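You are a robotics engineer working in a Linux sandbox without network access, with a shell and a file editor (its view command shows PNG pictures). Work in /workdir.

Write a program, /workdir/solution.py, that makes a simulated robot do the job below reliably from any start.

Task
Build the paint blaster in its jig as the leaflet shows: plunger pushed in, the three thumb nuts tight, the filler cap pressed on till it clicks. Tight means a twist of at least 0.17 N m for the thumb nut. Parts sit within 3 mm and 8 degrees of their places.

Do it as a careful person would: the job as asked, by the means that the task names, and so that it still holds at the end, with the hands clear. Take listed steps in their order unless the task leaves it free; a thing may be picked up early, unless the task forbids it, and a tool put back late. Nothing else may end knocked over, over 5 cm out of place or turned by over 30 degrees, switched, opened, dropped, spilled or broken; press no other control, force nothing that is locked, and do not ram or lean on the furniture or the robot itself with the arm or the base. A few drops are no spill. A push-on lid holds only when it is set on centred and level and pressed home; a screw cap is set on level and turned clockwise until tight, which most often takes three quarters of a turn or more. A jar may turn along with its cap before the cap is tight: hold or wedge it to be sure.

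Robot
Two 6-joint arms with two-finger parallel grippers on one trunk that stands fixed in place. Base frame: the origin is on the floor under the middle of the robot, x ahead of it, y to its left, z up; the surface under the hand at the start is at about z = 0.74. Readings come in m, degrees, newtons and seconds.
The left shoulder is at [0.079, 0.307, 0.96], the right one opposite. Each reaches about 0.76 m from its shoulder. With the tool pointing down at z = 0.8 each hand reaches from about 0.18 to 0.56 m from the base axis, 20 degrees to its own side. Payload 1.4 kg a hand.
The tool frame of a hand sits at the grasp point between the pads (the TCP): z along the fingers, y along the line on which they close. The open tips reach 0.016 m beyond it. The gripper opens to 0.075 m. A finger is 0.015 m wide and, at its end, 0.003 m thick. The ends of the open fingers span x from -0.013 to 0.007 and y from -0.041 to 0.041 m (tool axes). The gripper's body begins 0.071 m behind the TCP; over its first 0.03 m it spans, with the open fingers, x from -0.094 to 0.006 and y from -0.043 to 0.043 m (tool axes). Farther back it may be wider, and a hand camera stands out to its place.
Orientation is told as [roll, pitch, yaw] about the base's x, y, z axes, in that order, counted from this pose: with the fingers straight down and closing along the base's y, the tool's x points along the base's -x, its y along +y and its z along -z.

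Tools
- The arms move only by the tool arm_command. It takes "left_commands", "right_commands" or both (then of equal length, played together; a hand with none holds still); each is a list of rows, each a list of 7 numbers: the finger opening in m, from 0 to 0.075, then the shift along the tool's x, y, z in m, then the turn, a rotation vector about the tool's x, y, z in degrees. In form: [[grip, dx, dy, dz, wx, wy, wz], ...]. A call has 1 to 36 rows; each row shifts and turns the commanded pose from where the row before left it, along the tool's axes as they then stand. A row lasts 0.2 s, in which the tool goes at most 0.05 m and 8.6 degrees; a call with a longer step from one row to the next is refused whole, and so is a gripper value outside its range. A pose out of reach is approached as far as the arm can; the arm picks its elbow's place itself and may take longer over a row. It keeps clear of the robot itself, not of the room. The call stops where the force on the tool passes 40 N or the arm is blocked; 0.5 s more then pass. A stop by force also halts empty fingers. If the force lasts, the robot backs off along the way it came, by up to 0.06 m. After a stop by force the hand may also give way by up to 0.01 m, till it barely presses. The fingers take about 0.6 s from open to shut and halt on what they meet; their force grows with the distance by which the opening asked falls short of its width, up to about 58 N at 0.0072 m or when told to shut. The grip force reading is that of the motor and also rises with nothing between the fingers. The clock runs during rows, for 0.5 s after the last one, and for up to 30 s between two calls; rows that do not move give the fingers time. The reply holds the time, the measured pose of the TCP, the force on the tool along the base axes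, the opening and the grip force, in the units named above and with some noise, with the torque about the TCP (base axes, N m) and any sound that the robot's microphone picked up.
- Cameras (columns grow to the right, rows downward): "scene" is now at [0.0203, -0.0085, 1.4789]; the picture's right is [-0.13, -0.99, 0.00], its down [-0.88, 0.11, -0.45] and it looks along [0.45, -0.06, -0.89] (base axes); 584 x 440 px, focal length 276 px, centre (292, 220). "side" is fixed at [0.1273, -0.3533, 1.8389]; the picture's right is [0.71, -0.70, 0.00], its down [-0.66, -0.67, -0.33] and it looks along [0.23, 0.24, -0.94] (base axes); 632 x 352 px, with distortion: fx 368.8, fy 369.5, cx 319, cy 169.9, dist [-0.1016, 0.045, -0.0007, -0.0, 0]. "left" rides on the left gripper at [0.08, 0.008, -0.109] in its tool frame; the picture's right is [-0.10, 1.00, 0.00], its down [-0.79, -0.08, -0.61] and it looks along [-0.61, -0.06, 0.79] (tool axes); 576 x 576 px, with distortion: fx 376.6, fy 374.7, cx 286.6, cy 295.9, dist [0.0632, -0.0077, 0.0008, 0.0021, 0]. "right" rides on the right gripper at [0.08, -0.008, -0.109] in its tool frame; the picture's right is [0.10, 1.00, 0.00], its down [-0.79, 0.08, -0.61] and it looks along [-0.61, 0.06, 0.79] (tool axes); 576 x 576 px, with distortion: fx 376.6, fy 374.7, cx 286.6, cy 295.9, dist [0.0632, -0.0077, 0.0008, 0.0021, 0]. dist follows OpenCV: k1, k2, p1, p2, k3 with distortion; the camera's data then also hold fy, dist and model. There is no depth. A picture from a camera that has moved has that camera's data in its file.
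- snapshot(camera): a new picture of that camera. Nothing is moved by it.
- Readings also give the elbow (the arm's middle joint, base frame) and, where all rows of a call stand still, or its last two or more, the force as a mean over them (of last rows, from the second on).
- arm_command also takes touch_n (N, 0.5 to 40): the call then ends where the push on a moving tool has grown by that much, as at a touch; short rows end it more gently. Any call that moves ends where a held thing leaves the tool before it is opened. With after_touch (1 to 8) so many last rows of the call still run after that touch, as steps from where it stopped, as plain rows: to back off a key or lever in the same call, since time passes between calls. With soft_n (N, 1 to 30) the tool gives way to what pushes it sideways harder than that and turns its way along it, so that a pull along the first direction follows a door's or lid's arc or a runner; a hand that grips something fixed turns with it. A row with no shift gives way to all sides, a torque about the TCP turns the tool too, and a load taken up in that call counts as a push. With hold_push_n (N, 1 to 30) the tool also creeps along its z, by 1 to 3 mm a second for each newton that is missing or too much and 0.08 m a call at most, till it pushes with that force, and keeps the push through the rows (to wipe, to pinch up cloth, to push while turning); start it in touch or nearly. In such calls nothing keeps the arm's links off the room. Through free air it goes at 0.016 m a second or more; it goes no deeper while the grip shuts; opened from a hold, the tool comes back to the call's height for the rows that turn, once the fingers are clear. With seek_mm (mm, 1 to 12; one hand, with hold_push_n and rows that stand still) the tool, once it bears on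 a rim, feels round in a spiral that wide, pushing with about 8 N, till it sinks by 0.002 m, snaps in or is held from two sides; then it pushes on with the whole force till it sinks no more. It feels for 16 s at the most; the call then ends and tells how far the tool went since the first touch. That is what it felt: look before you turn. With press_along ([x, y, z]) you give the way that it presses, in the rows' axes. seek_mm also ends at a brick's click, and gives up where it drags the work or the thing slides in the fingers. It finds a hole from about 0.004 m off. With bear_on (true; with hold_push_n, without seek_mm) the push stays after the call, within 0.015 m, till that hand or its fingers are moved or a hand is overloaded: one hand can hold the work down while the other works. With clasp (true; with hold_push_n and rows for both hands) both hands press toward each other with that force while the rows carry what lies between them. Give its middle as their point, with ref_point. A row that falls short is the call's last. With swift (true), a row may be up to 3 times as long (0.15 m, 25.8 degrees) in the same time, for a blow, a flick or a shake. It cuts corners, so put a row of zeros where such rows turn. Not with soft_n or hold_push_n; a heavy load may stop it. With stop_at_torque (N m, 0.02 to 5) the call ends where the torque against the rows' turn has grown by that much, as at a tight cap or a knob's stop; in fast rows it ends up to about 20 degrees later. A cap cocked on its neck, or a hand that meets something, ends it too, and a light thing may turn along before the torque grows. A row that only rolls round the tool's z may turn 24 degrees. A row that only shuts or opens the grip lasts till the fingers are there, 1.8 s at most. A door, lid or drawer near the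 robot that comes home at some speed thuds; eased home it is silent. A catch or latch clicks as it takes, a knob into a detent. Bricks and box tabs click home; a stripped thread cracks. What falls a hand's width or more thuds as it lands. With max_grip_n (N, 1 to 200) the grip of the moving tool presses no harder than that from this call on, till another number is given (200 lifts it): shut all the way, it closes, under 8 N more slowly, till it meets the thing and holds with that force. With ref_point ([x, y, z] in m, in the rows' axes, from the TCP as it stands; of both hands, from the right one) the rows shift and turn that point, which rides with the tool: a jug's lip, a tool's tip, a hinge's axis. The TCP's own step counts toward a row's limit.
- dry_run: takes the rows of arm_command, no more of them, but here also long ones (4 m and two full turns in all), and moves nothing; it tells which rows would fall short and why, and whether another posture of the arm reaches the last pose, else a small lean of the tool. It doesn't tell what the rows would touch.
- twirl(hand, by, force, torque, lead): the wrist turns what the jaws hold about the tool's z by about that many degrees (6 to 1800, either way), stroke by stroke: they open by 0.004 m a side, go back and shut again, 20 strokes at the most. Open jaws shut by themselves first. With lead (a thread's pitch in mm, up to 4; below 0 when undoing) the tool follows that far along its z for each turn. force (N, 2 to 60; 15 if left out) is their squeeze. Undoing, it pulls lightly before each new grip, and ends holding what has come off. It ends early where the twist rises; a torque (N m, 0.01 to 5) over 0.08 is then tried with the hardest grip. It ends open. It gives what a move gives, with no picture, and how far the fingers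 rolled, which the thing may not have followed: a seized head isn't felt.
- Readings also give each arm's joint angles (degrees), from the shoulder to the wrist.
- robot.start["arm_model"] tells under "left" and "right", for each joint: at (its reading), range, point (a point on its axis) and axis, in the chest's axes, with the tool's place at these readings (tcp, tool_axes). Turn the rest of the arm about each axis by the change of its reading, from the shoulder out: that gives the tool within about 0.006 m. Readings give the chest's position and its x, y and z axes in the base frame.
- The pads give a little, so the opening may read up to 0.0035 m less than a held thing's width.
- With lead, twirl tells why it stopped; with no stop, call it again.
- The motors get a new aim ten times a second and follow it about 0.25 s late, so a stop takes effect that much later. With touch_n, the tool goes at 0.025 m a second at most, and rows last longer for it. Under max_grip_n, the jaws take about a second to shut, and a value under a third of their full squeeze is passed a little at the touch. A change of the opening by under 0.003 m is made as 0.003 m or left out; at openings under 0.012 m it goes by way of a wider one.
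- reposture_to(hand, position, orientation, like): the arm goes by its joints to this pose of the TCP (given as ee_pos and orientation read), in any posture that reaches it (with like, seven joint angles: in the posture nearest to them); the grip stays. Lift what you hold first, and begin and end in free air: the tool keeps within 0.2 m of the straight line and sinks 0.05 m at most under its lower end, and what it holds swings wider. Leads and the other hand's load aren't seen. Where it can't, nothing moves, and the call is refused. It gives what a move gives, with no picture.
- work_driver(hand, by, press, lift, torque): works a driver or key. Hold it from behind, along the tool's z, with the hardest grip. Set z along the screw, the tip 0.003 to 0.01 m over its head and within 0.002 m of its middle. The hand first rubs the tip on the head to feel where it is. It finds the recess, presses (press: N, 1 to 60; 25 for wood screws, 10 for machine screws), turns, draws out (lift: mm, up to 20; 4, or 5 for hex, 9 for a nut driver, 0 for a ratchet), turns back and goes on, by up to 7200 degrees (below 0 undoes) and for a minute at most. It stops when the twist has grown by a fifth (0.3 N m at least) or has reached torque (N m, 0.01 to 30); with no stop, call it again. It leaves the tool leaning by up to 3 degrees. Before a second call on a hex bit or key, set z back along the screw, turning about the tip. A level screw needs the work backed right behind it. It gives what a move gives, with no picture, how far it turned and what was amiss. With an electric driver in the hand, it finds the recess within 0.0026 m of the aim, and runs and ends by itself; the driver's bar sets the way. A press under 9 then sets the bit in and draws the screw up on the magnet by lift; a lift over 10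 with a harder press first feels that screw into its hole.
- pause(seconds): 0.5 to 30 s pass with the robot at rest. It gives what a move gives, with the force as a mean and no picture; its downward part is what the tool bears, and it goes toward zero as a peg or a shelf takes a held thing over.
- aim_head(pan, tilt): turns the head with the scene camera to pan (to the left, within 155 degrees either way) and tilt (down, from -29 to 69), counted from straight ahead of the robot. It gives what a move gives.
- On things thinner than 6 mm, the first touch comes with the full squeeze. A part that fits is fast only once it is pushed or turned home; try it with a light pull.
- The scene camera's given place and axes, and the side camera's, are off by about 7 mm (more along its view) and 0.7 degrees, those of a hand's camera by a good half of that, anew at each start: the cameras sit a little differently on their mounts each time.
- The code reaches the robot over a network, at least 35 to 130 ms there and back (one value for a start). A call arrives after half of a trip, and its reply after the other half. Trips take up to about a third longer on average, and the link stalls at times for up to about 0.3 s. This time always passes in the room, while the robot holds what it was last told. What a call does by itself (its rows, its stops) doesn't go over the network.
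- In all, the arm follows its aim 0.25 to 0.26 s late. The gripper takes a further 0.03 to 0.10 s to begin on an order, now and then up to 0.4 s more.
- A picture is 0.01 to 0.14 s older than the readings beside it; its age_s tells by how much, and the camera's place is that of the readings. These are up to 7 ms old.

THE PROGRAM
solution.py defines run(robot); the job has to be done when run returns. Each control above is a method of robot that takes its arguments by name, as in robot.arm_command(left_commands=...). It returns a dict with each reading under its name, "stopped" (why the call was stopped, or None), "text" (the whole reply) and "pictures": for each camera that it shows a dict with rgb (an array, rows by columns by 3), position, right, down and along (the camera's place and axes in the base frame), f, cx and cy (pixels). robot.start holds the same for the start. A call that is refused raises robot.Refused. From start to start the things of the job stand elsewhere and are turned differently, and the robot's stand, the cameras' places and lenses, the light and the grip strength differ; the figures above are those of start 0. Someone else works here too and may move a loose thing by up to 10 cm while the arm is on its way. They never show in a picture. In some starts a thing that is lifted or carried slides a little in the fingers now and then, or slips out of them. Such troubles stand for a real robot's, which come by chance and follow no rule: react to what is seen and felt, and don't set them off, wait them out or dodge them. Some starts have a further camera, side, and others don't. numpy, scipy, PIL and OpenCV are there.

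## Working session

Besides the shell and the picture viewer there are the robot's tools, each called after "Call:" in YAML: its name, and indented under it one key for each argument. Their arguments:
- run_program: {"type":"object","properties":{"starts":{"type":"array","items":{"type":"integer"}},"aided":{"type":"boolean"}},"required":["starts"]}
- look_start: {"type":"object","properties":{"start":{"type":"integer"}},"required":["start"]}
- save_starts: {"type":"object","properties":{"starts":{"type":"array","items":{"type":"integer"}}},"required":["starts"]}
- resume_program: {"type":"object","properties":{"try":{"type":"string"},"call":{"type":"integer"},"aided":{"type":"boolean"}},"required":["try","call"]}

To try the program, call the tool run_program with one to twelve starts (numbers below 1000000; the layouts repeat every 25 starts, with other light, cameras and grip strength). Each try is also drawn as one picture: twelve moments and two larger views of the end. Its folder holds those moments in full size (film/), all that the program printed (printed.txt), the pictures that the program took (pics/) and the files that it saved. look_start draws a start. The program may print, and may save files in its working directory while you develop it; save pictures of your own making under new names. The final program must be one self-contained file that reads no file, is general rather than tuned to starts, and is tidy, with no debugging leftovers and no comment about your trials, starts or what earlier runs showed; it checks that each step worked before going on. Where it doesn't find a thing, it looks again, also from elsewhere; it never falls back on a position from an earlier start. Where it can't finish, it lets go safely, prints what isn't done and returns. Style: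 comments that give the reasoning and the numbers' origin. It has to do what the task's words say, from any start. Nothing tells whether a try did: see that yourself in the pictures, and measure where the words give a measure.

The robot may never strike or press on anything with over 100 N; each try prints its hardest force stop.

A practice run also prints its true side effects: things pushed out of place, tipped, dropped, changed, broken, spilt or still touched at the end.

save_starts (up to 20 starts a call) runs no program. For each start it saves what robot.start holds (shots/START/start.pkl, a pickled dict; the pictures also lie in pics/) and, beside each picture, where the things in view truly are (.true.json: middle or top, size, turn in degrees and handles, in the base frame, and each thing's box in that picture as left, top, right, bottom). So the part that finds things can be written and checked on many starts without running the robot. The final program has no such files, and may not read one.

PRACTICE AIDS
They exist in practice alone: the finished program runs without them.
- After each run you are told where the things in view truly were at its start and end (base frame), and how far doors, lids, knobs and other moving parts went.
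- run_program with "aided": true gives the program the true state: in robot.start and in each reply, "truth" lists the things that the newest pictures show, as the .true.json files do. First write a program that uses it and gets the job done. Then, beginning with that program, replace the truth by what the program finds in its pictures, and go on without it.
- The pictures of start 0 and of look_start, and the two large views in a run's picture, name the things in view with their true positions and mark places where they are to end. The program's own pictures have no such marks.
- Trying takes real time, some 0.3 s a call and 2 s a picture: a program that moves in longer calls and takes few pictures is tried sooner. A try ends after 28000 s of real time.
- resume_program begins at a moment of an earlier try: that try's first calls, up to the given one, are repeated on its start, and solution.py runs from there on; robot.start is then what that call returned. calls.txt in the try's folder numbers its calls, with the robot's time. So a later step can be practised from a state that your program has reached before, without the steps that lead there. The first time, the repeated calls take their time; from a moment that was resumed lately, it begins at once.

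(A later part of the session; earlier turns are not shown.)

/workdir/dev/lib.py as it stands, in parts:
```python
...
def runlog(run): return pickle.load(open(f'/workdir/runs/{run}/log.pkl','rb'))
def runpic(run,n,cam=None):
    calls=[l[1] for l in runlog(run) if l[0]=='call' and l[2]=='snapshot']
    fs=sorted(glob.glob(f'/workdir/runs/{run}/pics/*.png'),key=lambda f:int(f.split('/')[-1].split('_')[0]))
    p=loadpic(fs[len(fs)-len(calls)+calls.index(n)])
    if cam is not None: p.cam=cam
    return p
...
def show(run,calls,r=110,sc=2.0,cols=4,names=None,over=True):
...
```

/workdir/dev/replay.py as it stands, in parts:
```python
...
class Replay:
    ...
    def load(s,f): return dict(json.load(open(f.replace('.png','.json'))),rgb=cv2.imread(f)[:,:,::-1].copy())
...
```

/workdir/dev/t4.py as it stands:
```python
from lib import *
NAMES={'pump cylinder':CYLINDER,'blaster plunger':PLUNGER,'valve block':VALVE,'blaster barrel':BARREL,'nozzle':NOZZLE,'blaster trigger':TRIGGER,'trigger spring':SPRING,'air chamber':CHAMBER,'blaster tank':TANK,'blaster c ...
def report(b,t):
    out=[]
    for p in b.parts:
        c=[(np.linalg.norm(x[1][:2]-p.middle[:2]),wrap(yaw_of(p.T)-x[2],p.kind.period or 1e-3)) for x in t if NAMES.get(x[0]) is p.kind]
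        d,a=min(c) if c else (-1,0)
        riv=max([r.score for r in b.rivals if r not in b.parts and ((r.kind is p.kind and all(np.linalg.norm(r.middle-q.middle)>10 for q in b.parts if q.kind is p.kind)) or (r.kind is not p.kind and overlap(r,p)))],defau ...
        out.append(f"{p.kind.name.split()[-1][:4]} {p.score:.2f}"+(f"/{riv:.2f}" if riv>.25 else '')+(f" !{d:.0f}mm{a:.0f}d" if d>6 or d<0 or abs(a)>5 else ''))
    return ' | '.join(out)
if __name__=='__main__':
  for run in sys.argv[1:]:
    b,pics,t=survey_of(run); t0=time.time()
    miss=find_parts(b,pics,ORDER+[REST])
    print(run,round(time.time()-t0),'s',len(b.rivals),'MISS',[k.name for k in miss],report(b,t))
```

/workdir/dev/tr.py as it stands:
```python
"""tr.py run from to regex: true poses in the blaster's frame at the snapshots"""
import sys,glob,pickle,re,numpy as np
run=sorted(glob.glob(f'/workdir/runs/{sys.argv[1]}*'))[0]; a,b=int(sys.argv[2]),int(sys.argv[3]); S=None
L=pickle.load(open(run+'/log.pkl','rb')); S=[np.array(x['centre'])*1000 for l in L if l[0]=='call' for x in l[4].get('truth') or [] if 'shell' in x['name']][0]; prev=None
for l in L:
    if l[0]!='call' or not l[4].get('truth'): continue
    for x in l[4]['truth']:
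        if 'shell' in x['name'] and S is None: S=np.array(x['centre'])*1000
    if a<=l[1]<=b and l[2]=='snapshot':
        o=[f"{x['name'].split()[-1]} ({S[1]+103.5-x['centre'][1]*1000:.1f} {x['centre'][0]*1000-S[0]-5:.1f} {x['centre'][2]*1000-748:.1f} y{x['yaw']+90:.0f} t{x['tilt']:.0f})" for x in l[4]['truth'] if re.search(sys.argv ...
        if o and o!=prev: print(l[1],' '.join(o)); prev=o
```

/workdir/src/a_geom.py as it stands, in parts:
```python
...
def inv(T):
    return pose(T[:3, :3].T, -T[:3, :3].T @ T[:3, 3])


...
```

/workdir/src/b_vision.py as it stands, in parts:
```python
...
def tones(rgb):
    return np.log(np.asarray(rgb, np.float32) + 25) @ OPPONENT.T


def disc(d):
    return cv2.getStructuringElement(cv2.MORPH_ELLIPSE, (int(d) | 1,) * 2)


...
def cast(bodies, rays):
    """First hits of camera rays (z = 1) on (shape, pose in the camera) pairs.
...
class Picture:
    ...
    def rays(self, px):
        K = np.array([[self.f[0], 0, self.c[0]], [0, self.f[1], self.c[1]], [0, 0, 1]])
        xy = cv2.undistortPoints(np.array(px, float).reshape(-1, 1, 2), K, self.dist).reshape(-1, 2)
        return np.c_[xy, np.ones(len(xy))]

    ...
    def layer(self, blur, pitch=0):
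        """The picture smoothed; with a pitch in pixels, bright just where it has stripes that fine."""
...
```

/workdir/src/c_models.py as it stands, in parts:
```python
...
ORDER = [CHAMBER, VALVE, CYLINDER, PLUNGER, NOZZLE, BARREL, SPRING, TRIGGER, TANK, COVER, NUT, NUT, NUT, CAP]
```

```bash
cd /workdir/dev; ./P 025_start101 115 150 | cut -c1-140; python cmp.py 025_start101 "plun" | tail -8; ./R <<'E'
from lib import *
show('025_start101',[146],r=150,sc=2.4,cols=4,names=['plunger'])
E
```

```text
115 width 21.50 22
117 held 0.63 [1.6 0 0.1 0 0 1.2] 0.64 [1 0 0.1 0 -1.7 1.2] 21.50 False
119 laid [-0.7 -3.5 0.5 -0.8 -0.2 0] [-0.5 -0.5  1. ]
122 PLAN plunger right 28 22 True
125 take plunger 22 0.65 [-6.1 0.7 1.6 -0.1 0.3 0.4]
127 take plunger 0 0.61 [0.4 -1 1.4 -0.3 0 0.5]
128 touched 2.81
129 at [1.1 0.5 0.7 -0.2 0.1 0.2]
130 width 21.30 22
132 held 0.63 [0.2 -0.4 0.1 -0.1 0 -1] 0.64 [0.6 -0.4 0.2 -0.1 0.2 -1] 21.30 False
134 held 0.53 [0.2 0.1 0.1 -0.1 0 -0.1] 0.52 [0.7 0.1 0.2 -0.1 0.4 -0.1] 21.30 True
136 held 0.53 [-0.1 0.1 0.3 -0.1 0 0] 0.54 [-0.1 0.1 0.1 0 0.4 -0] 21.30 True
136 off [-0.8 1 -0.5 0.1 0 0.4]
137 down [0.6 0.5 -0.1 0.2 0 -0.2] [ 4.4 -0.7 -1.5]
137 slide [48.6 0.5 -0.1 0.2 0 -0.2] [ 4.4 -0.7 -1.5]
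138 slide [35.7 0.3 -1.1 -0.2 0.1 -0.2] [-1.5 -0.2 -0.5]
139 slide [21.6 1.2 -0.7 0 -0.1 -0] [ 2.3 -0.1 -0.8]
140 slide [8.5 0.7 0.1 0.1 0.1 -0.1] [-0.6 -0.3 -1.1]
141 slide [2.3 1 -1 0 0.1 -0.1] [ 0.2  0.7 -1.3]
142 slide [-0.2 0.2 -1.6 -0.1 0 0.1] [ 0.2 -0.5 -0.3]
146 RESULT plunger 0.63 [ 1.75  0.39 -0.09  0.27  2.77  0.36] True
146 PLAN nozzle right -24 45 False
148 take nozzle 22 0.73 [-1.6 3.3 0.9 0 -0.1 -0]
150 take nozzle 0 0.71 [0.2 -0.1 0.9 -0.1 -0.1 0.1]
110 plunger 0.33 [-385.  132.    1.] err [-6.1 -2.6 -3.1] yaw -4.0 tilt 4.4/4
117 plunger 0.64 [-386.  131.   29.] err [-3.9 -4.2  1.3] yaw 0.2 tilt 2.8/4
125 plunger 0.65 [-181.   11.    1.] err [-5.3 -0.3  1.1] yaw 0.3 tilt 4.2/4
127 plunger 0.61 [-181.   11.    1.] err [-5.  -1.5  1.6] yaw 0.8 tilt 4.5/4
132 plunger 0.64 [-178.    7.   22.] err [-3.5  0.7  2.2] yaw -0.2 tilt 5.0/5
134 plunger 0.52 [248.  22.  47.] err [-1.2  0.9 -0.1] yaw 0.1 tilt 0.1/0
136 plunger 0.54 [246.  22.  24.] err [-2.4  0.  -0. ] yaw 0.3 tilt 0.3/0
146 plunger 0.63 [201.  22.  17.] err [-2.7 -0.7 -0.1] yaw 0.4 tilt 2.8/1
```

View /workdir/tmp/a.png

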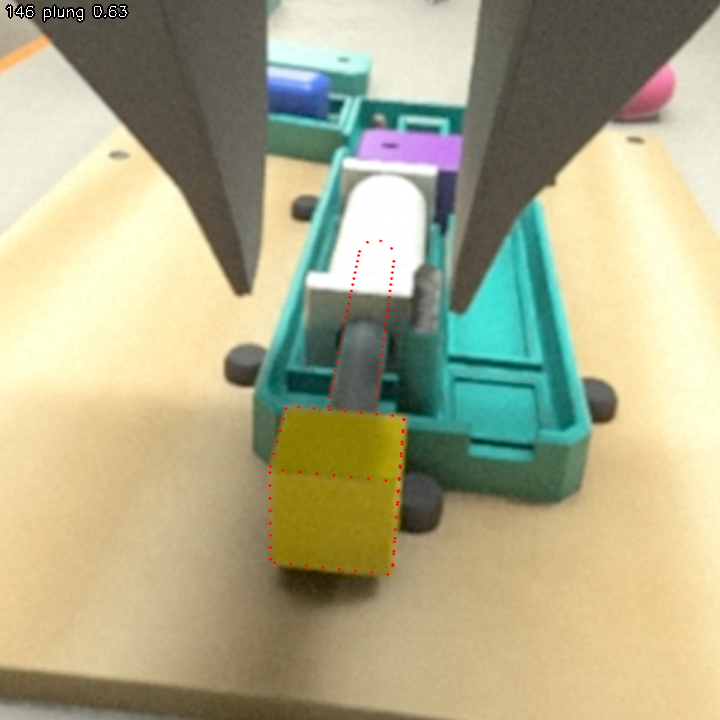

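View /workdir/runs/025_start114/film.png

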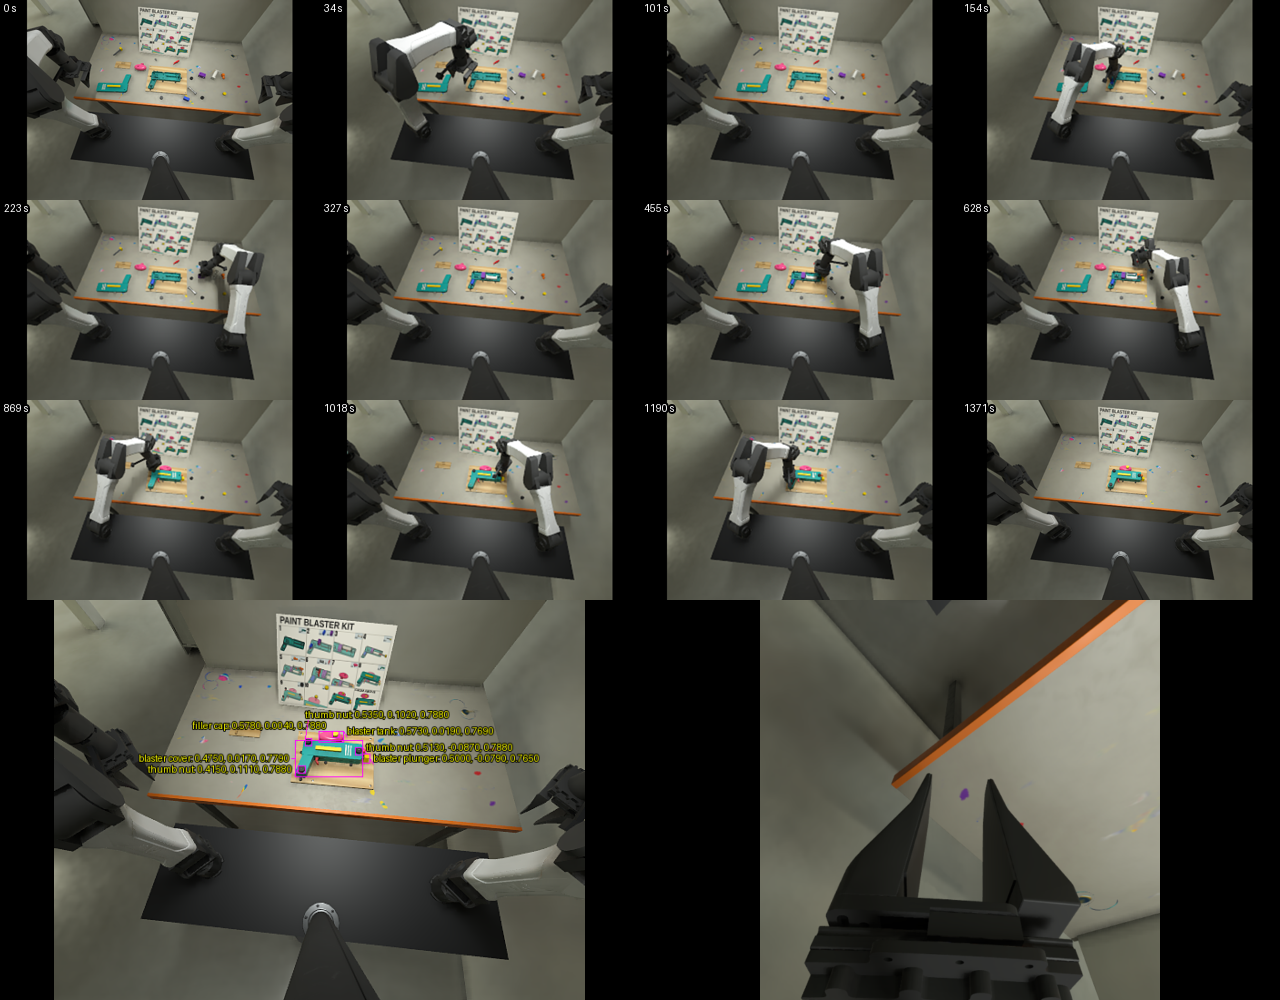

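```bash
cd /workdir; cat shots/0/pics/*scene*.true.json | head -c 1500
```

```text
{"time_s": 0.0, "things": [{"name": "pump cylinder", "centre": [0.588, -0.409, 0.754], "size": [0.08, 0.028, 0.028], "yaw": 24.0, "tilt": 0, "foot_top_z": [0.74, 0.768], "box": [387, 151, 396, 167]}, {"name": "blaster plunger", "centre": [0.611, 0.346, 0.754], "size": [0.096, 0.022, 0.022], "yaw": -15.0, "tilt": 3, "foot_top_z": [0.74, 0.768], "box": [153, 156, 170, 182]}, {"name": "valve block", "centre": [0.475, -0.384, 0.753], "size": [0.035, 0.05, 0.025], "yaw": 169.0, "tilt": 0, "foot_top_z": [0.74, 0.765], "box": [386, 177, 400, 189]}, {"name": "blaster barrel", "centre": [0.414, -0.397, 0.748], "size": [0.074, 0.016, 0.016], "yaw": -111.0, "tilt": 0, "foot_top_z": [0.74, 0.756], "box": [387, 194, 413, 206]}, {"name": "nozzle", "centre": [0.401, -0.601, 0.749], "size": [0.045, 0.018, 0.018], "yaw": -147.0, "tilt": 0, "foot_top_z": [0.74, 0.758], "box": [463, 191, 471, 203]}, {"name": "blaster trigger", "centre": [0.618, -0.057, 0.746], "size": [0.016, 0.063, 0.012], "yaw": 73.0, "tilt": 0, "foot_top_z": [0.74, 0.752], "box": [281, 150, 286, 167]}, {"name": "trigger spring", "centre": [0.623, -0.001, 0.746], "size": [0.022, 0.013, 0.013], "yaw": -49.0, "tilt": 0, "foot_top_z": [0.74, 0.753]}, {"name": "air chamber", "centre": [0.616, -0.149, 0.753], "size": [0.022, 0.042, 0.026], "yaw": -68.0, "tilt": 0, "foot_top_z": [0.74, 0.766], "box": [305, 148, 317, 162]}, {"name": "blaster tank", "centre": [0.515, 0.153, 0.761], "size": [0.096, 0.062, 0.042], "yaw": -11.0, "tilt":
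```

```bash
cd /workdir; ls tmp | tr '\n' ' ' | cut -c1-1500; python - <<'E'
import cv2,numpy as np
a=cv2.imread('start0/pics/000_side.png'); b=cv2.imread('start0/pics/000_scene.png'); print(a.shape,b.shape)
cv2.imwrite('tmp/a.png',cv2.resize(b[100:270,120:480],None,fx=4,fy=4,interpolation=cv2.INTER_CUBIC))
E
```

```text
a.png b.png c.png e.py e1.py finger.pkl l1 l2 leaf0.png leaf1.png leaf2.png maskR.npy o1 o2 prof q.py r1.txt s.py shell.pkl shell2.pkl shell3.pkl shell4.pkl shell5.pkl shell6.pkl t4a.txt t4b.txt t5a t5b 
(352, 632, 3) (440, 584, 3)
```

View /workdir/tmp/a.png

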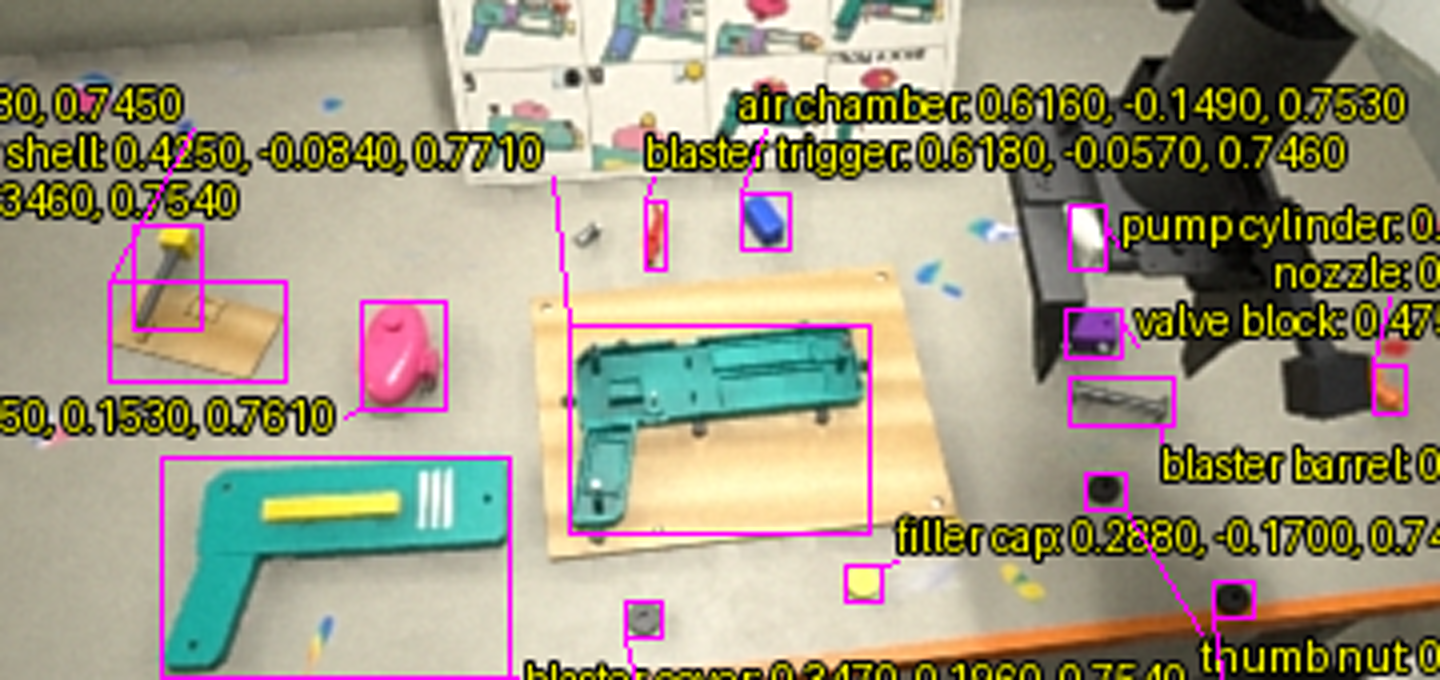

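```bash
cd /workdir; python - <<'E'
import cv2
for i in range(3): print(cv2.imread(f'tmp/leaf{i}.png').shape)
E
```

```text
(1334, 1600, 3)
(1334, 1600, 3)
(1334, 1600, 3)
```

View /workdir/tmp/leaf2.png

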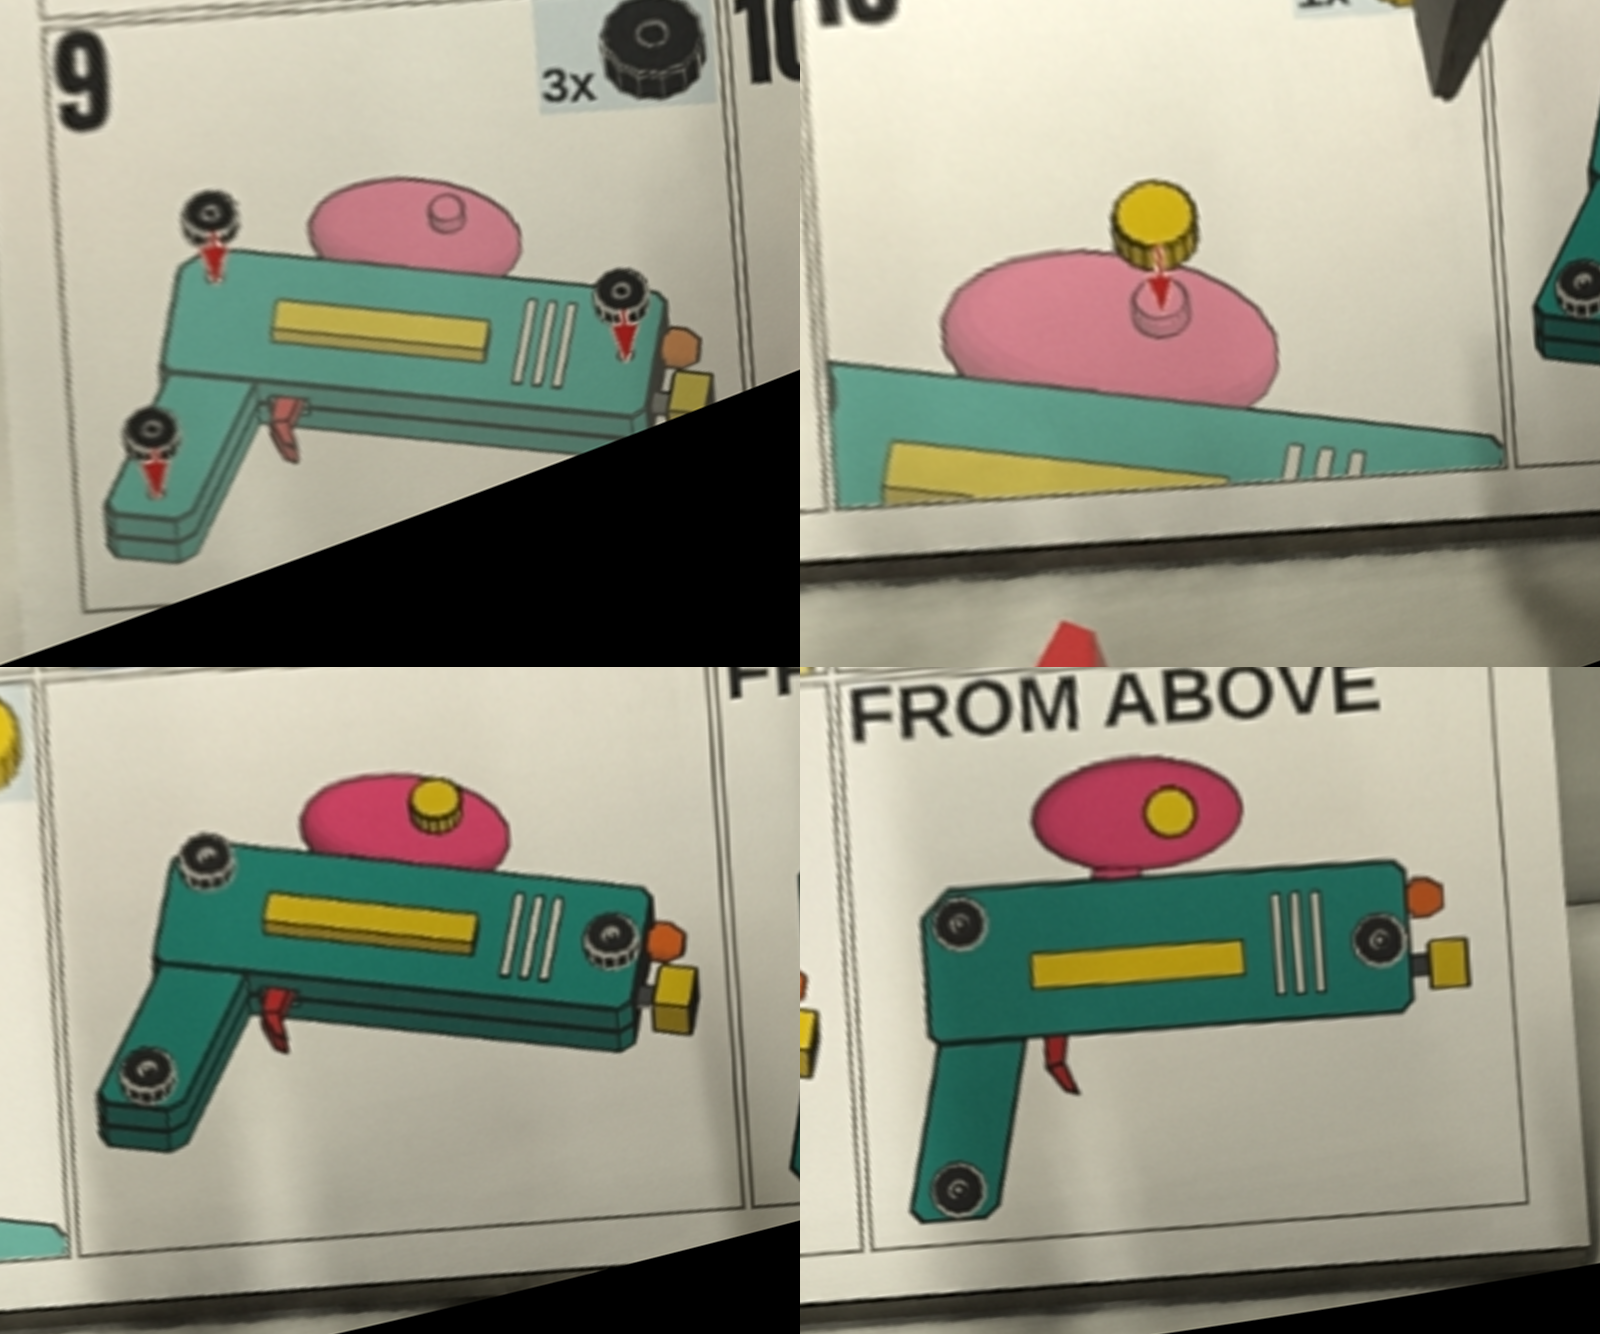

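```bash
cd /workdir/dev; ./P 025_start108 196 216 | cut -c1-130; python tr.py 025_start108 196 216 "barrel|shell"; ./P 025_start124 256 265 | cut -c1-130; python cmp.py 025_start124 tank | head -5; ./P 025_start124 401 411 | cut -c1-130
```

```text
196 take barrel 22 0.72 [0.6 0.4 -0.5 0.1 0.4 -0]
198 take barrel 0 0.72 [0 0 -0.7 0 -0.3 0]
199 touched -0.28
200 at [-1.2 0.4 0.9 0 -0.3 -0.3]
201 width 10.90 12.20
203 held 0.54 [0.6 -0.1 -0.6 -0.1 0 -0] 0.57 [0 -0.2 -2.3 0 -2.9 0.3] 10.90 True
205 held 0.51 [0 0 -0.2 0 0 0.5] 0.54 [0 0 0.1 0 -0.8 0.4] 10.90 True
207 held 0.47 [-0.4 -0.1 -0.1 0 0 0.7] 0.42 [-1.4 -0.2 -1.4 0 0.7 0.3] 10.90 True
207 off [0.4 -0.1 0.9 -0.1 -0.1 -0.3]
208 down [0.6 0.6 2.1 -0.2 0 0.1] [-2.9 -2.  -0.4]
209 down [1.9 -3.1 2.7 -0.9 -0.4 0.1] [-3.1 -1.3  0.6]
210 ring [3.5, 5] [1 1.3 -0.8 0 -0.1 0.1] [-4.1 -2.8 -1.3]
211 push [0.2 1 -1.3 0.1 -0.4 0.1] [-2.3 -2.4  1.7]
215 RESULT barrel 0.16 [ 0.72 -1.47  0.   -0.25 -0.18  1.39] False
215 PLAN spring left 41 13 False
196 barrel (327.5 -88.0 0.0 y-82 t0) shell (103.5 -4.0 23.0 y0 t0)
203 barrel (325.5 -87.0 31.0 y-81 t0) shell (103.5 -4.0 23.0 y0 t0)
205 barrel (149.5 51.0 45.0 y0 t1) shell (103.5 -4.0 23.0 y0 t0)
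207 barrel (147.5 53.0 25.0 y0 t0) shell (103.5 -4.0 23.0 y0 t0)
215 barrel (149.5 50.0 57.0 y0 t7) shell (104.5 -7.0 54.0 y0 t9)
257 RESULT trigger 0.74 [-0.06  0.28  0.03  0.68 -0.29 -0.61] True
257 PLAN tank right 41 15.80 False
260 take tank 22 0.57 [3.5 2.2 0.2 0 0.1 -0.3]
262 take tank 0 0.47 [-1.1 1.1 0.2 0.4 -0.2 -0.3]
263 at [-0.8 -0.5 1.2 0 -0.2 0.1]
264 width 0.00 15.80
264 AGAIN tank the fingers missed the tank
260 tank 0.57 [123. 186.  13.] err [ 0.8  3.7 -0.1] yaw 0.6 tilt 0.1/0
262 tank 0.47 [123. 186.  13.] err [-0.7  3.   0.2] yaw 0.3 tilt 0.4/0
269 tank 0.62 [121. 171.  13.] err [-1.   2.3 -3.6] yaw 0.4 tilt 0.2/0
271 tank 0.64 [121. 171.  13.] err [ 1.   3.3 -0.6] yaw -0.0 tilt 0.4/0
273 tank 0.47 [121. 171.  13.] err [1.3 3.2 0.2] yaw -0.2 tilt 0.5/0
401 PLAN thumb nut right 0 23.40 True
404 take thumb nut 22 0.76 [-3 5.4 1.1 -0.1 0.2 -0.6]
406 take thumb nut 0 0.72 [0.2 -0.1 1 -0.2 0.2 -2.1]
407 touched 0.51
408 at [-0.6 -3.4 -2.7 0.3 -0.1 -0.1]
409 at [-0.7 0.9 1.3 0 0.1 -0.2]
410 at [-2.5 -5 -5 0.6 -0.7 0.1]
410 AGAIN thumb nut the fingers came down on the thumb nut
```

```bash
cd /workdir/dev; cat > nuts.py <<'E'
"""nuts.py run...: twist (and offset) per stroke"""
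import sys,glob,pickle,re,numpy as np
for r in sys.argv[1:]:
  for run in sorted(glob.glob(f'/workdir/runs/{r}*')):
    o=[]; C={}
    for l in pickle.load(open(run+'/log.pkl','rb')):
        if l[0]=='call': C=l
        if l[2]=='say' and l[3].startswith('nut '):
            v=np.array([float(x) for x in re.findall(r'-?\d+\.?\d*(?:e-?\d+)?',l[3])])
            sw=C[3].get('swift'); g=C[3].get('max_grip_n')
            o.append((f'|g{g:.0f} ' if g and o and g!=last else '')+('' if sw else '.')+f'{v[11]*100:.0f}'+(f'({np.hypot(v[0],v[1]):.0f})' if np.hypot(v[0],v[1])>2.5 else ''))
            last=g or last
        if l[2]=='say' and (l[3].startswith('TIGHT') or l[3].startswith('AGAIN')) and o: print(run[-8:],l[3][:30],' '.join(o)); o=[]
    if o: print(run[-8:],'END',' '.join(o))
E
python nuts.py 025
```

```text
start100 TIGHT 15 86 -6 -4 -5 -1 -1 4 -6 7 -3 -1 8 1 4 2 6(4) |g36 1(5) .-2(4) |g41 5(5) .4(4) |g46 3(4) .6(4) |g51 3(4) .-1(4) |g56 -2(3) .10(4) |g61 4(3) .-1(5) |g66 4(3) .1(3) |g71 -2(4) .9(4) |g76 8(4) .2(4) |g81 -1(3) .4(4) |g86 2 .6(3) .1 .4 .-4 .0 .7 .1(3) .6 7(3) .43 .21
start100 TIGHT 18 36 6 -6 -2 -2(3) -2 4 2 2 2 -5 6 7 9 3 1 1 12 |g36 4 .15 .10 .9 .12 .14 .24 .5 .29(3)
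start100 TIGHT 19 56 -3(4) 12 8(3) 7(3) 14(3) 10 3 8 12(3) 12 6 12 8 7 9 4(3) 8 20 12(6) |g36 7(3) .22 .11(3) |g41 8 .17 .17(3) |g46 -2 .23 .27 .22(6) |g51 -7 .23 .31(3) .22(6) |g56 -2 .21 .59
start101 TIGHT 18 66 8 -5 0 4 2 0 2 1 4 1 2 3 0 -2 0 -7 11 23 |g36 3(5) .4(5) |g41 2(5) .0(4) |g46 6(5) .5(6) |g51 6(5) .14(7) |g56 13(8) .29(7) |g61 10(6) .45(6)
start101 TIGHT 11 66 1(5) -5(3) 0(3) -9(3) -1(4) 4(5) -3(4) 11(3) 3 3(3) -1(5) |g36 2(3) .-1(3) |g41 2 .3 .2 .-5 .5 .5 .-3(3) .6 .2(3) 1 .-1 .4 .0 .-2 .2 .2 .6 .1(3) 2(3) .1(3) |g46 1 .2 .0 .5 .-3 .7(3) .11 .10 .7 -7(4) .5(5) |g51 -1 .2 .9 .-2 .5 .2 .-1(3) .-4(3) .-1(4) |g56 0(4) .2(5) |g61 2 .0 .0 .-2 .0 .3 .14 .3(3) .8(3) 0 .3(3) |g66 1 .5 .6 .-6 .8 .22 .13(3) .23(3)
start101 TIGHT 18 46 2(6) 1 4(5) 3(4) 3 8(4) 6(3) 3(5) 11 6 10 -3 2 -1 9 0(3) 1 19 |g36 -1 .19(5) |g41 -1 .33 .13(3) .21(3) .24(3)
start114 TIGHT 17 41 10(3) 5(3) 6(3) 2(3) 6 -1 4 8(3) -1(3) -2 -5 2 -1 3 3 1(3) 24 |g36 3(4) .31(5) |g41 -1 .30
start114 TIGHT 19 36 5 13 12 6 4 4 8 5 11 8 0 6 2 6 11 8 3 19(3) 25 |g36 -3(3) .18 .27 .32 .39
start114 TIGHT 17 36 15 15 8 1 4 6 -3 11 -6 1 -2 -1 8 5 1 9 19 |g36 3 .34 .14 .20 .34(3)
start124 TIGHT 15 41 2 1(3) 7 2 6 7 2 -1 2 9 4(3) 5 1 -1 0(4) |g36 3 .3 .1 .7 .1 .-2 .0 .1 .3 -1 .4 .7 .-1 .5 .4 .0 .-2 .6 4 .20 .7 .36(3) |g41 -1 .26(3)
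start124 TIGHT 18 36 3 3 -4(3) 0(3) 4 6(3) 2 4 8 -1 0 -2 -1 -3 2 -1 12 |g36 11 .29 .1 .21 .5 .22 .-5 .25
start124 TIGHT 11 56 7(3) 6 1(3) 6(4) -3 0(3) 7(3) 0 2 4 1(3) |g36 2 .7 .0 .9(3) .-1 .2 .-4 .-1 .2 -4 .1(3) .8(3) .-4 .1 .0 .-3(3) |g41 3 .7 .0 .5(3) .-3 .-2 .-3(3) |g46 1 .3 .2 .-1 .-1(3) .3(4) |g51 -7 .2 .3(3) .2 .2 .-6 .-1 .-3 .1 -5(3) .5 .-3(4) |g56 0 .-1 .3 .-1 .-3 .1 .3 .-1 .4 3 .-2 .0(3) .2(3) .0(3) .8 .18 .49 .44
```

```bash
cd /workdir/dev; ./R <<'E'
import glob,pickle,re,numpy as np
np.set_printoptions(precision=1,suppress=True,linewidth=170)
A={}
for run in sorted(glob.glob('/workdir/runs/025*')):
    k=0
    for l in pickle.load(open(run+'/log.pkl','rb')):
        if l[2]=='say':
            if l[3].startswith('at '):
                A.setdefault(k,[]).append([float(x) for x in re.findall(r'-?\d+\.?\d*',l[3])]); k+=1
            elif not l[3].startswith('at'): k=0
            if l[3].startswith('off '): A.setdefault('off',[]).append([float(x) for x in re.findall(r'-?\d+\.?\d*',l[3])])
for k,v in A.items():
    v=np.array(v)[:,:3]; print(k,len(v),'mean',v.mean(0),'sd',v.std(0),'p90',np.percentile(np.abs(v),90,axis=0),'max',np.abs(v).max(0))
    v=v[np.abs(v).max(1)<15]; print('   sd',v.std(0))
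# small free moves: miss against direction
M=[]
for run in sorted(glob.glob('/workdir/runs/025*')):
    for l in pickle.load(open(run+'/log.pkl','rb')):
        if l[2]=='move' and l[9]:
            _,_,_,name,length,way,q,got,lag,free,mm=l
            M.append(np.c_[length,way,q-got,lag])
M=np.array(M); np.set_printoptions(precision=2)
for lo,hi in ((0.04,0.15),(0.15,0.3),(0.3,0.6),(0.6,1.2),(1.2,3),(3,10),(10,500)):
    o=[]
    for j in range(6):
        m=M[:,j]; m=m[(m[:,0]>lo)&(m[:,0]<=hi)&(np.abs(m[:,2])<2)]; e=m[:,2]*np.sign(m[:,1]); o.append(f'{len(m):4d} {e.mean():+.2f}±{e.std():.2f}')
    print(lo,hi,' | '.join(o))
print(np.percentile(M[:,:,4],[10,50,90],axis=0))
E
```

```text
0 114 mean [ 0.4 -0.4  0.6] sd [1.8 5.2 2.7] p90 [2.8 2.  2.7] max [ 8.9 53.8 23.1]
   sd [1.6 1.2 1.7]
1 63 mean [-0.1 -1.   0.2] sd [1.8 6.9 3.5] p90 [2.1 1.5 2.1] max [10.4 55.1 25.6]
   sd [1.2 0.9 1.4]
off 92 mean [ 0.4 -0.  -0. ] sd [1.4 1.6 2. ] p90 [2.2 2.3 3.1] max [6.  5.8 6.2]
   sd [1.4 1.6 2. ]
2 22 mean [-0.8 -2.9  0.8] sd [ 2.1 12.   5.8] p90 [3.1 2.4 2.8] max [ 7.7 57.6 26.4]
   sd [1.5 1.4 1.6]
0.04 0.15  155 -0.00±0.13 |   26 -0.09±0.26 |   44 -0.07±0.29 |   26 -0.03±0.30 |  201 -0.03±0.16 |  138 -0.02±0.14
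0.15 0.3  119 +0.03±0.13 |   39 +0.03±0.28 |   44 -0.01±0.33 |   46 -0.13±0.32 |  166 +0.01±0.17 |  113 +0.01±0.19
0.3 0.6   64 +0.05±0.18 |   77 +0.00±0.27 |   65 +0.01±0.46 |   59 -0.06±0.30 |  149 -0.00±0.23 |   80 +0.01±0.20
0.6 1.2   36 +0.12±0.25 |   78 +0.02±0.26 |   79 +0.07±0.38 |   72 -0.04±0.30 |   66 +0.06±0.32 |   67 +0.02±0.23
1.2 3   43 -0.02±0.14 |  269 +0.04±0.29 |  280 -0.02±0.43 |  120 -0.01±0.39 |   41 -0.02±0.37 |   66 -0.03±0.23
3 10  156 +0.02±0.17 |  359 -0.05±0.30 |  312 -0.01±0.53 |  608 +0.00±0.38 |  123 +0.06±0.20 |   88 -0.02±0.31
10 500  478 -0.01±0.23 |  491 -0.01±0.40 |  502 +0.01±0.56 |  413 +0.05±0.45 |  270 +0.04±0.24 |  507 -0.00±0.22
[[0.26 0.3  0.09 0.22 0.19 0.13]
 [0.32 0.46 0.28 0.4  0.29 0.23]
 [0.41 0.56 0.69 0.7  0.4  0.32]]
```

```bash
cd /workdir/dev; cat > slid.py <<'E'
from lib import *
import re
K={k.name:k for k in ORDER}
def mask_of(pic,kind,T):
    px=np.stack(np.meshgrid(*[np.arange(0,n,2) for n in pic.size]),-1)
    who=cast([(kind.shape,inv(pic.cam)@T)],pic.rays(px))[3]
    return cv2.resize((who==0).reshape(px.shape[:2]).astype(np.uint8),pic.size.tolist(),interpolation=cv2.INTER_NEAREST)
def seqs(run):
    S=[]; cur=None
    for l in runlog(run):
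        if l[2]=='say':
            if l[3].startswith('width'): cur=[]; S.append(cur)
            if l[3].startswith('held') and cur is not None: cur.append((l[1],l[3]))
    return [s for s in S if len(s)>1]
if __name__=='__main__':
  for r in sys.argv[1:]:
   for run in sorted(glob.glob(f'/workdir/runs/{r}*')):
    run=run.split('/')[-1]
    for s in seqs(run):
        fs=[l for l in runlog(run) if l[2]=='fit' and l[3]==s[0][0] and l[4]!='jig']; f=fs[0]
        p0=runpic(run,s[0][0],f[5]); m=mask_of(p0,K[f[4]],f[7]); m=cv2.dilate(m,disc(3))
        def g(p):
            t=tones(p.layer(0.8)); return np.dstack(np.gradient(t,axis=(0,1)))
        ys,xs=np.nonzero(m); a=g(p0)[ys,xs]; a=a/np.sqrt((a*a).sum(1,keepdims=True)+0.03**2); o=[]
        for c,_ in s[1:]:
            b=g(runpic(run,c)); b=b/np.sqrt((b*b).sum(2,keepdims=True)+0.03**2); b=np.pad(b,((30,30),(30,30),(0,0)))
            sub=slice(None,None,max(1,len(ys)//2500))
            C=np.array([[ (a[sub]*b[ys[sub]+30+dy,xs[sub]+30+dx]).sum() for dx in range(-6,7)] for dy in range(-24,25)])/np.sqrt((a[sub]**2).sum()*(b[ys[sub]+30,xs[sub]+30]**2).sum())
            i,j=np.unravel_index(C.argmax(),C.shape); o.append(f'{C[24,6]:.2f}'+(f'>{C.max():.2f}@{j-6},{i-24}' if (i,j)!=(24,6) else ''))
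        print(run[-3:],s[0][0],f[4][:6],' '.join(o),end=' | ')
    print()
E
python slid.py 025
```

```text
100 50 air ch 0.46 0.33 | 100 72 valve  0.41 0.43 | 100 112 pump c 0.44 0.39>0.45@0,-2 | 100 189 plunge 0.45 0.46 | 100 231 nozzle 0.57>0.57@0,1 0.46>0.47@0,1 | 100 255 barrel 0.26>0.33@-1,4 0.21>0.29@-1,4 | 100 277 barrel 0.89 0.68 | 100 314 spring 0.35 0.32>0.37@-1,0 | 100 361 trigge 0.46>0.47@0,1 0.36>0.37@0,1 | 100 398 tank 0.34 0.33 | 100 419 cover 0.29 0.29 | 100 445 thumb  0.60 0.51 | 100 511 thumb  0.29 0.26 | 100 557 thumb  0.30 0.21 0.23>0.23@0,1 | 100 613 filler 0.57 0.61 | 
101 51 air ch 0.58 0.56 | 101 74 valve  0.30 0.32>0.32@0,-1 | 101 95 pump c 0.56>0.56@0,-1 0.47>0.47@0,-1 | 101 132 plunge 0.55 0.35>0.36@0,-1 | 101 170 nozzle 0.28>0.29@1,1 0.19>0.20@1,4 | 101 190 barrel 0.50>0.52@-1,0 0.35>0.40@-1,-2 | 101 214 spring -0.04>0.25@5,0 -0.21>0.23@-1,-18 | 101 251 trigge 0.41>0.42@0,1 0.37 | 101 286 tank 0.53 0.51 | 101 325 cover 0.43 0.43 | 101 354 thumb  0.29>0.29@-1,0 0.26 | 101 403 thumb  0.31 0.25 | 101 495 thumb  0.43 0.37>0.37@0,1 0.36>0.36@0,1 0.40 | 101 552 filler 0.56 0.57 | 
102 48 air ch 0.38>0.39@0,-1 0.34 | 102 69 valve  0.44 0.34 | 102 185 pump c 0.39 0.39 | 
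107 50 air ch 0.45 0.40 | 107 86 valve  0.35>0.39@0,-2 0.37>0.41@0,-2 0.36>0.41@0,-2 0.36>0.40@0,-2 | 107 113 pump c 0.42>0.46@0,-13 0.35>0.41@-1,-13 | 107 164 plunge 0.47>0.49@-1,-3 0.38>0.42@0,-4 | 107 201 nozzle 0.32>0.35@1,2 0.21>0.26@1,3 | 107 221 barrel 0.31>0.34@-1,0 0.24>0.30@-1,-5 | 107 243 spring 0.11>0.16@6,7 0.03>0.15@1,-18 0.02>0.13@0,-22 0.06>0.14@1,-19 | 
108 49 air ch 0.45>0.47@0,-1 0.39 | 108 71 valve  0.41 0.41 | 108 122 pump c 0.45 0.42 | 108 161 plunge 0.50 0.29 | 108 183 nozzle 0.57 0.50 | 108 203 barrel 0.52 0.39>0.40@0,-4 | 108 241 spring 0.37 0.42 | 
112 65 air ch 0.64 0.52 | 112 115 valve  0.58 0.60 | 112 142 pump c 0.36>0.40@0,2 0.30>0.33@0,2 | 
114 59 air ch 0.63 0.62>0.62@0,-1 | 114 97 valve  0.42 0.36 | 114 133 pump c 0.38 0.43 | 114 197 plunge 0.49>0.52@1,0 0.38>0.38@1,0 | 114 220 nozzle 0.40>0.42@0,-1 0.18>0.19@0,-1 | 114 239 barrel 0.29 0.14>0.14@0,-1 0.16>0.16@0,1 | 114 279 spring 0.68 0.12>0.18@-3,5 | 114 315 trigge 0.56 0.49 | 114 350 tank 0.48 0.38>0.39@0,1 | 114 371 cover 0.46 0.43 | 114 391 thumb  0.71 0.70 | 114 432 thumb  0.33 0.32 | 114 493 thumb  0.46 0.42 | 114 535 filler 0.64 0.56 | 
124 50 air ch 0.45>0.46@0,-1 0.42>0.42@0,-1 0.40>0.42@0,-1 | 124 76 valve  0.39 0.41 | 124 112 pump c 0.68 0.59 0.59 | 124 153 plunge 0.61 0.47>0.48@1,0 | 124 178 nozzle 0.63 0.57 | 124 201 barrel 0.45 0.32>0.33@-1,0 | 124 222 spring 0.40>0.40@0,1 -0.05>0.24@0,11 -0.10>0.19@6,22 | 124 244 trigge 0.67 0.61 | 124 292 tank 0.48 0.29>0.29@-1,0 0.31 | 124 330 cover 0.56>0.56@1,1 0.53>0.55@1,1 | 124 351 thumb  0.51 0.37 0.35>0.36@0,1 | 124 425 thumb  0.39 0.36>0.37@0,1 | 124 470 thumb  0.33 0.33 0.33 | 124 571 filler 0.53>0.53@-1,0 0.42>0.44@-1,0 0.44>0.46@-1,0 | 
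```

```bash
cd /workdir/dev; ./P 025_start107 80 232 "held|down|push|PLAN|width" | cut -c1-120;  ./R <<'E'
from lib import *
show('025_start107',[113,115,117,164,166,168],r=130,sc=1.6,cols=3,names=['pump cylinder','plunger'])
E
./P 025_start112 78 90 | cut -c1-150; python tr.py 025_start112 70 95 valve
```

```text
84 width 29.30 30
86 held 0.63 [1.6 0.1 -1.1 0.1 0 -0.9] 0.64 [1.2 -0.1 -2.2 0.2 1.2 -0.6] 29.30 False
88 held 0.56 [0.3 -0.1 -0.6 0.1 0 0.5] 0.56 [-0.4 -0.2 -1.5 0.1 0.3 0.6] 29.30 True
90 held 0.50 [0.2 0 -0.4 0.1 0 0.5] 0.49 [0.3 -0.1 -1.3 0 2.4 0.7] 29.30 True
92 held 0.49 [0.2 -0.1 -0.5 0.1 0 0.5] 0.48 [0 -0.3 -1.6 0 1.8 0.8] 29.30 True
94 held 0.49 [0.1 0 -0.4 0.1 0 0.4] 0.48 [0.1 -0.2 -1.4 0 2.1 0.7] 29.30 True
95 down [-0.8 1.7 20 0.4 0.4 -0.1] [-2.  -2.1  0.9]
96 down [0.4 2.7 19.8 0.3 0.4 -0.3] [3.9 2.3 2.9]
98 down [-0.1 -1.1 4.9 -0.4 0.1 -0.1] [-0.9 -1.5 -1.1]
99 down [-0.3 -0.8 2.4 -0.3 0.1 -0.1] [-1.6 -1.4 -0.5]
100 push [-0.2 -0.8 2.5 -0.5 0.3 0] [5.6 3.6 3. ]
104 PLAN pump cylinder right 0 24.40 True
111 width 23.00 24.40
113 held 0.59 [1.5 -0.2 -0.7 0.1 0 0.2] 0.59 [1.1 -0.3 -1.3 0.2 -0.2 0.2] 23.00 False
115 held 0.33 [-0.2 0.4 0 0 0 -0.3] 0.46 [2 0.4 -0.6 0 4.2 -0.5] 22.60 True
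117 held 0.46 [0 -0.1 -0.2 0.1 0 0.2] 0.47 [-0.2 -0.3 -0.6 0.1 0.5 0.3] 22.60 True
118 down [-0.5 0.1 6.1 0.3 0.1 0] [-0.8 -1.2 -0.2]
119 down [-1.7 0.9 5.6 0.2 0.5 0.5] [1.4 1.4 1.3]
121 down [-1.8 -0.2 5.5 0.1 0.4 0.3] [-1.  -0.7 -0.1]
123 down [-2.5 -0.1 1.8 0.1 0.7 0.4] [1.8 0.3 0.8]
124 push [-1.4 -1.2 0.8 0 0.3 0.4] [-1.3 -0.4  1.8]
138 PLAN plunger left 46 22 False
147 width 21.50 22
149 held 0.54 [0.3 -0.1 -0.4 0 0 -0.1] 0.53 [0.4 -0.1 -0.4 0 0.3 -0.1] 21.50 False
154 PLAN plunger right 10 22 True
162 width 21.50 22
164 held 0.58 [0.8 -0.1 -0.7 0 0 -0.1] 0.67 [0 -0.3 -1.8 0 0.9 -0.2] 21.50 True
166 held 0.57 [-0.1 0.1 0.1 0 0 -0.2] 0.58 [-0.2 0 -0.3 0 0.5 -0.2] 21.50 True
168 held 0.46 [-0.1 0.1 0 0.1 0 -0.2] 0.51 [-0.6 0 -0.6 0.1 0.7 -0.2] 21.50 True
169 down [-0.4 1.3 2.8 0.4 0.3 0.3] [ 1.1  0.2 -0.6]
170 down [-2.3 0.4 -1.6 0.3 0.1 0.2] [ 2.4  1.5 -1.8]
178 PLAN nozzle right 0 45 False
185 width 44.50 45
187 held 0.64 [1.3 -0.2 -0.4 0 0 0.1] 0.64 [1.4 -0.2 -0.3 0 0 0.1] 44.50 True
192 PLAN nozzle right 0 45 True
199 width 44.50 45
201 held 0.69 [-0.3 0.2 0 0 0 -0.2] 0.69 [-0.5 0.2 -0.2 0 0.1 -0.2] 44.50 True
203 held 0.56 [0 0.1 -0.1 -0.1 0 -0] 0.56 [-0.3 0 -0.4 -0.1 -0.6 -0.1] 44.50 True
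205 held 0.53 [0 0 -0.1 0 0 0.7] 0.56 [-0.6 0 -0.6 0 -1.4 0.7] 44.50 True
206 down [-0.6 -0.7 0.3 0 -0.1 0] [-3.5 -0.9 -1. ]
207 push [-0.5 -0.3 -0.6 -0.1 0.1 -0.1] [3.7 0.9 2.2]
211 PLAN barrel right 0 12.20 True
219 width 10.90 12.20
221 held 0.34 [1.1 0 -0.5 0 0 -0.2] 0.64 [-3.9 0 -0.3 0.1 -1 -0.2] 10.90 False
223 held 0.47 [0 0.1 -0.1 0.1 0 -0] 0.45 [-0.2 0.1 -0.8 0.1 0.5 -0] 10.90 True
225 held 0.38 [-0.1 0 0 0 0 -0.3] 0.39 [-0.2 0.1 0.7 0 1.8 -0.6] 10.90 True
226 down [0.1 -1 3.7 -0.4 -0.2 -0.1] [ 5.3  2.3 -0.6]
228 push [0.4 0.8 0.2 0.2 -0.2 0] [-1.5 -1.4  1.3]
232 PLAN spring left 10 22 True
79 take valve block 22 0.59 [-4.3 -4.6 -0.9 -0.2 -0.1 0.5]
81 take valve block 0 0.49 [-0.4 -0.2 -0.8 -0.1 0.1 0.1]
82 touched 0.43
83 at [1.5 0.6 2.9 -0.2 0.5 0.1]
84 at [1.3 0.6 1 -0.3 0.1 -0.1]
85 width 29.50 30
86 >> right joints allow a turn about the tool's z of: [160, -80] stopped in row 5 (right hand): the held thing left the tool; the commanded pose is n
86 AGAIN valve block stopped in row 5 (right hand): the held thing left the tool; the commanded pose is now the measured one
76 block (463.5 -48.0 5.0 y53 t0)
91 block (460.5 -52.0 5.0 y58 t0)
```

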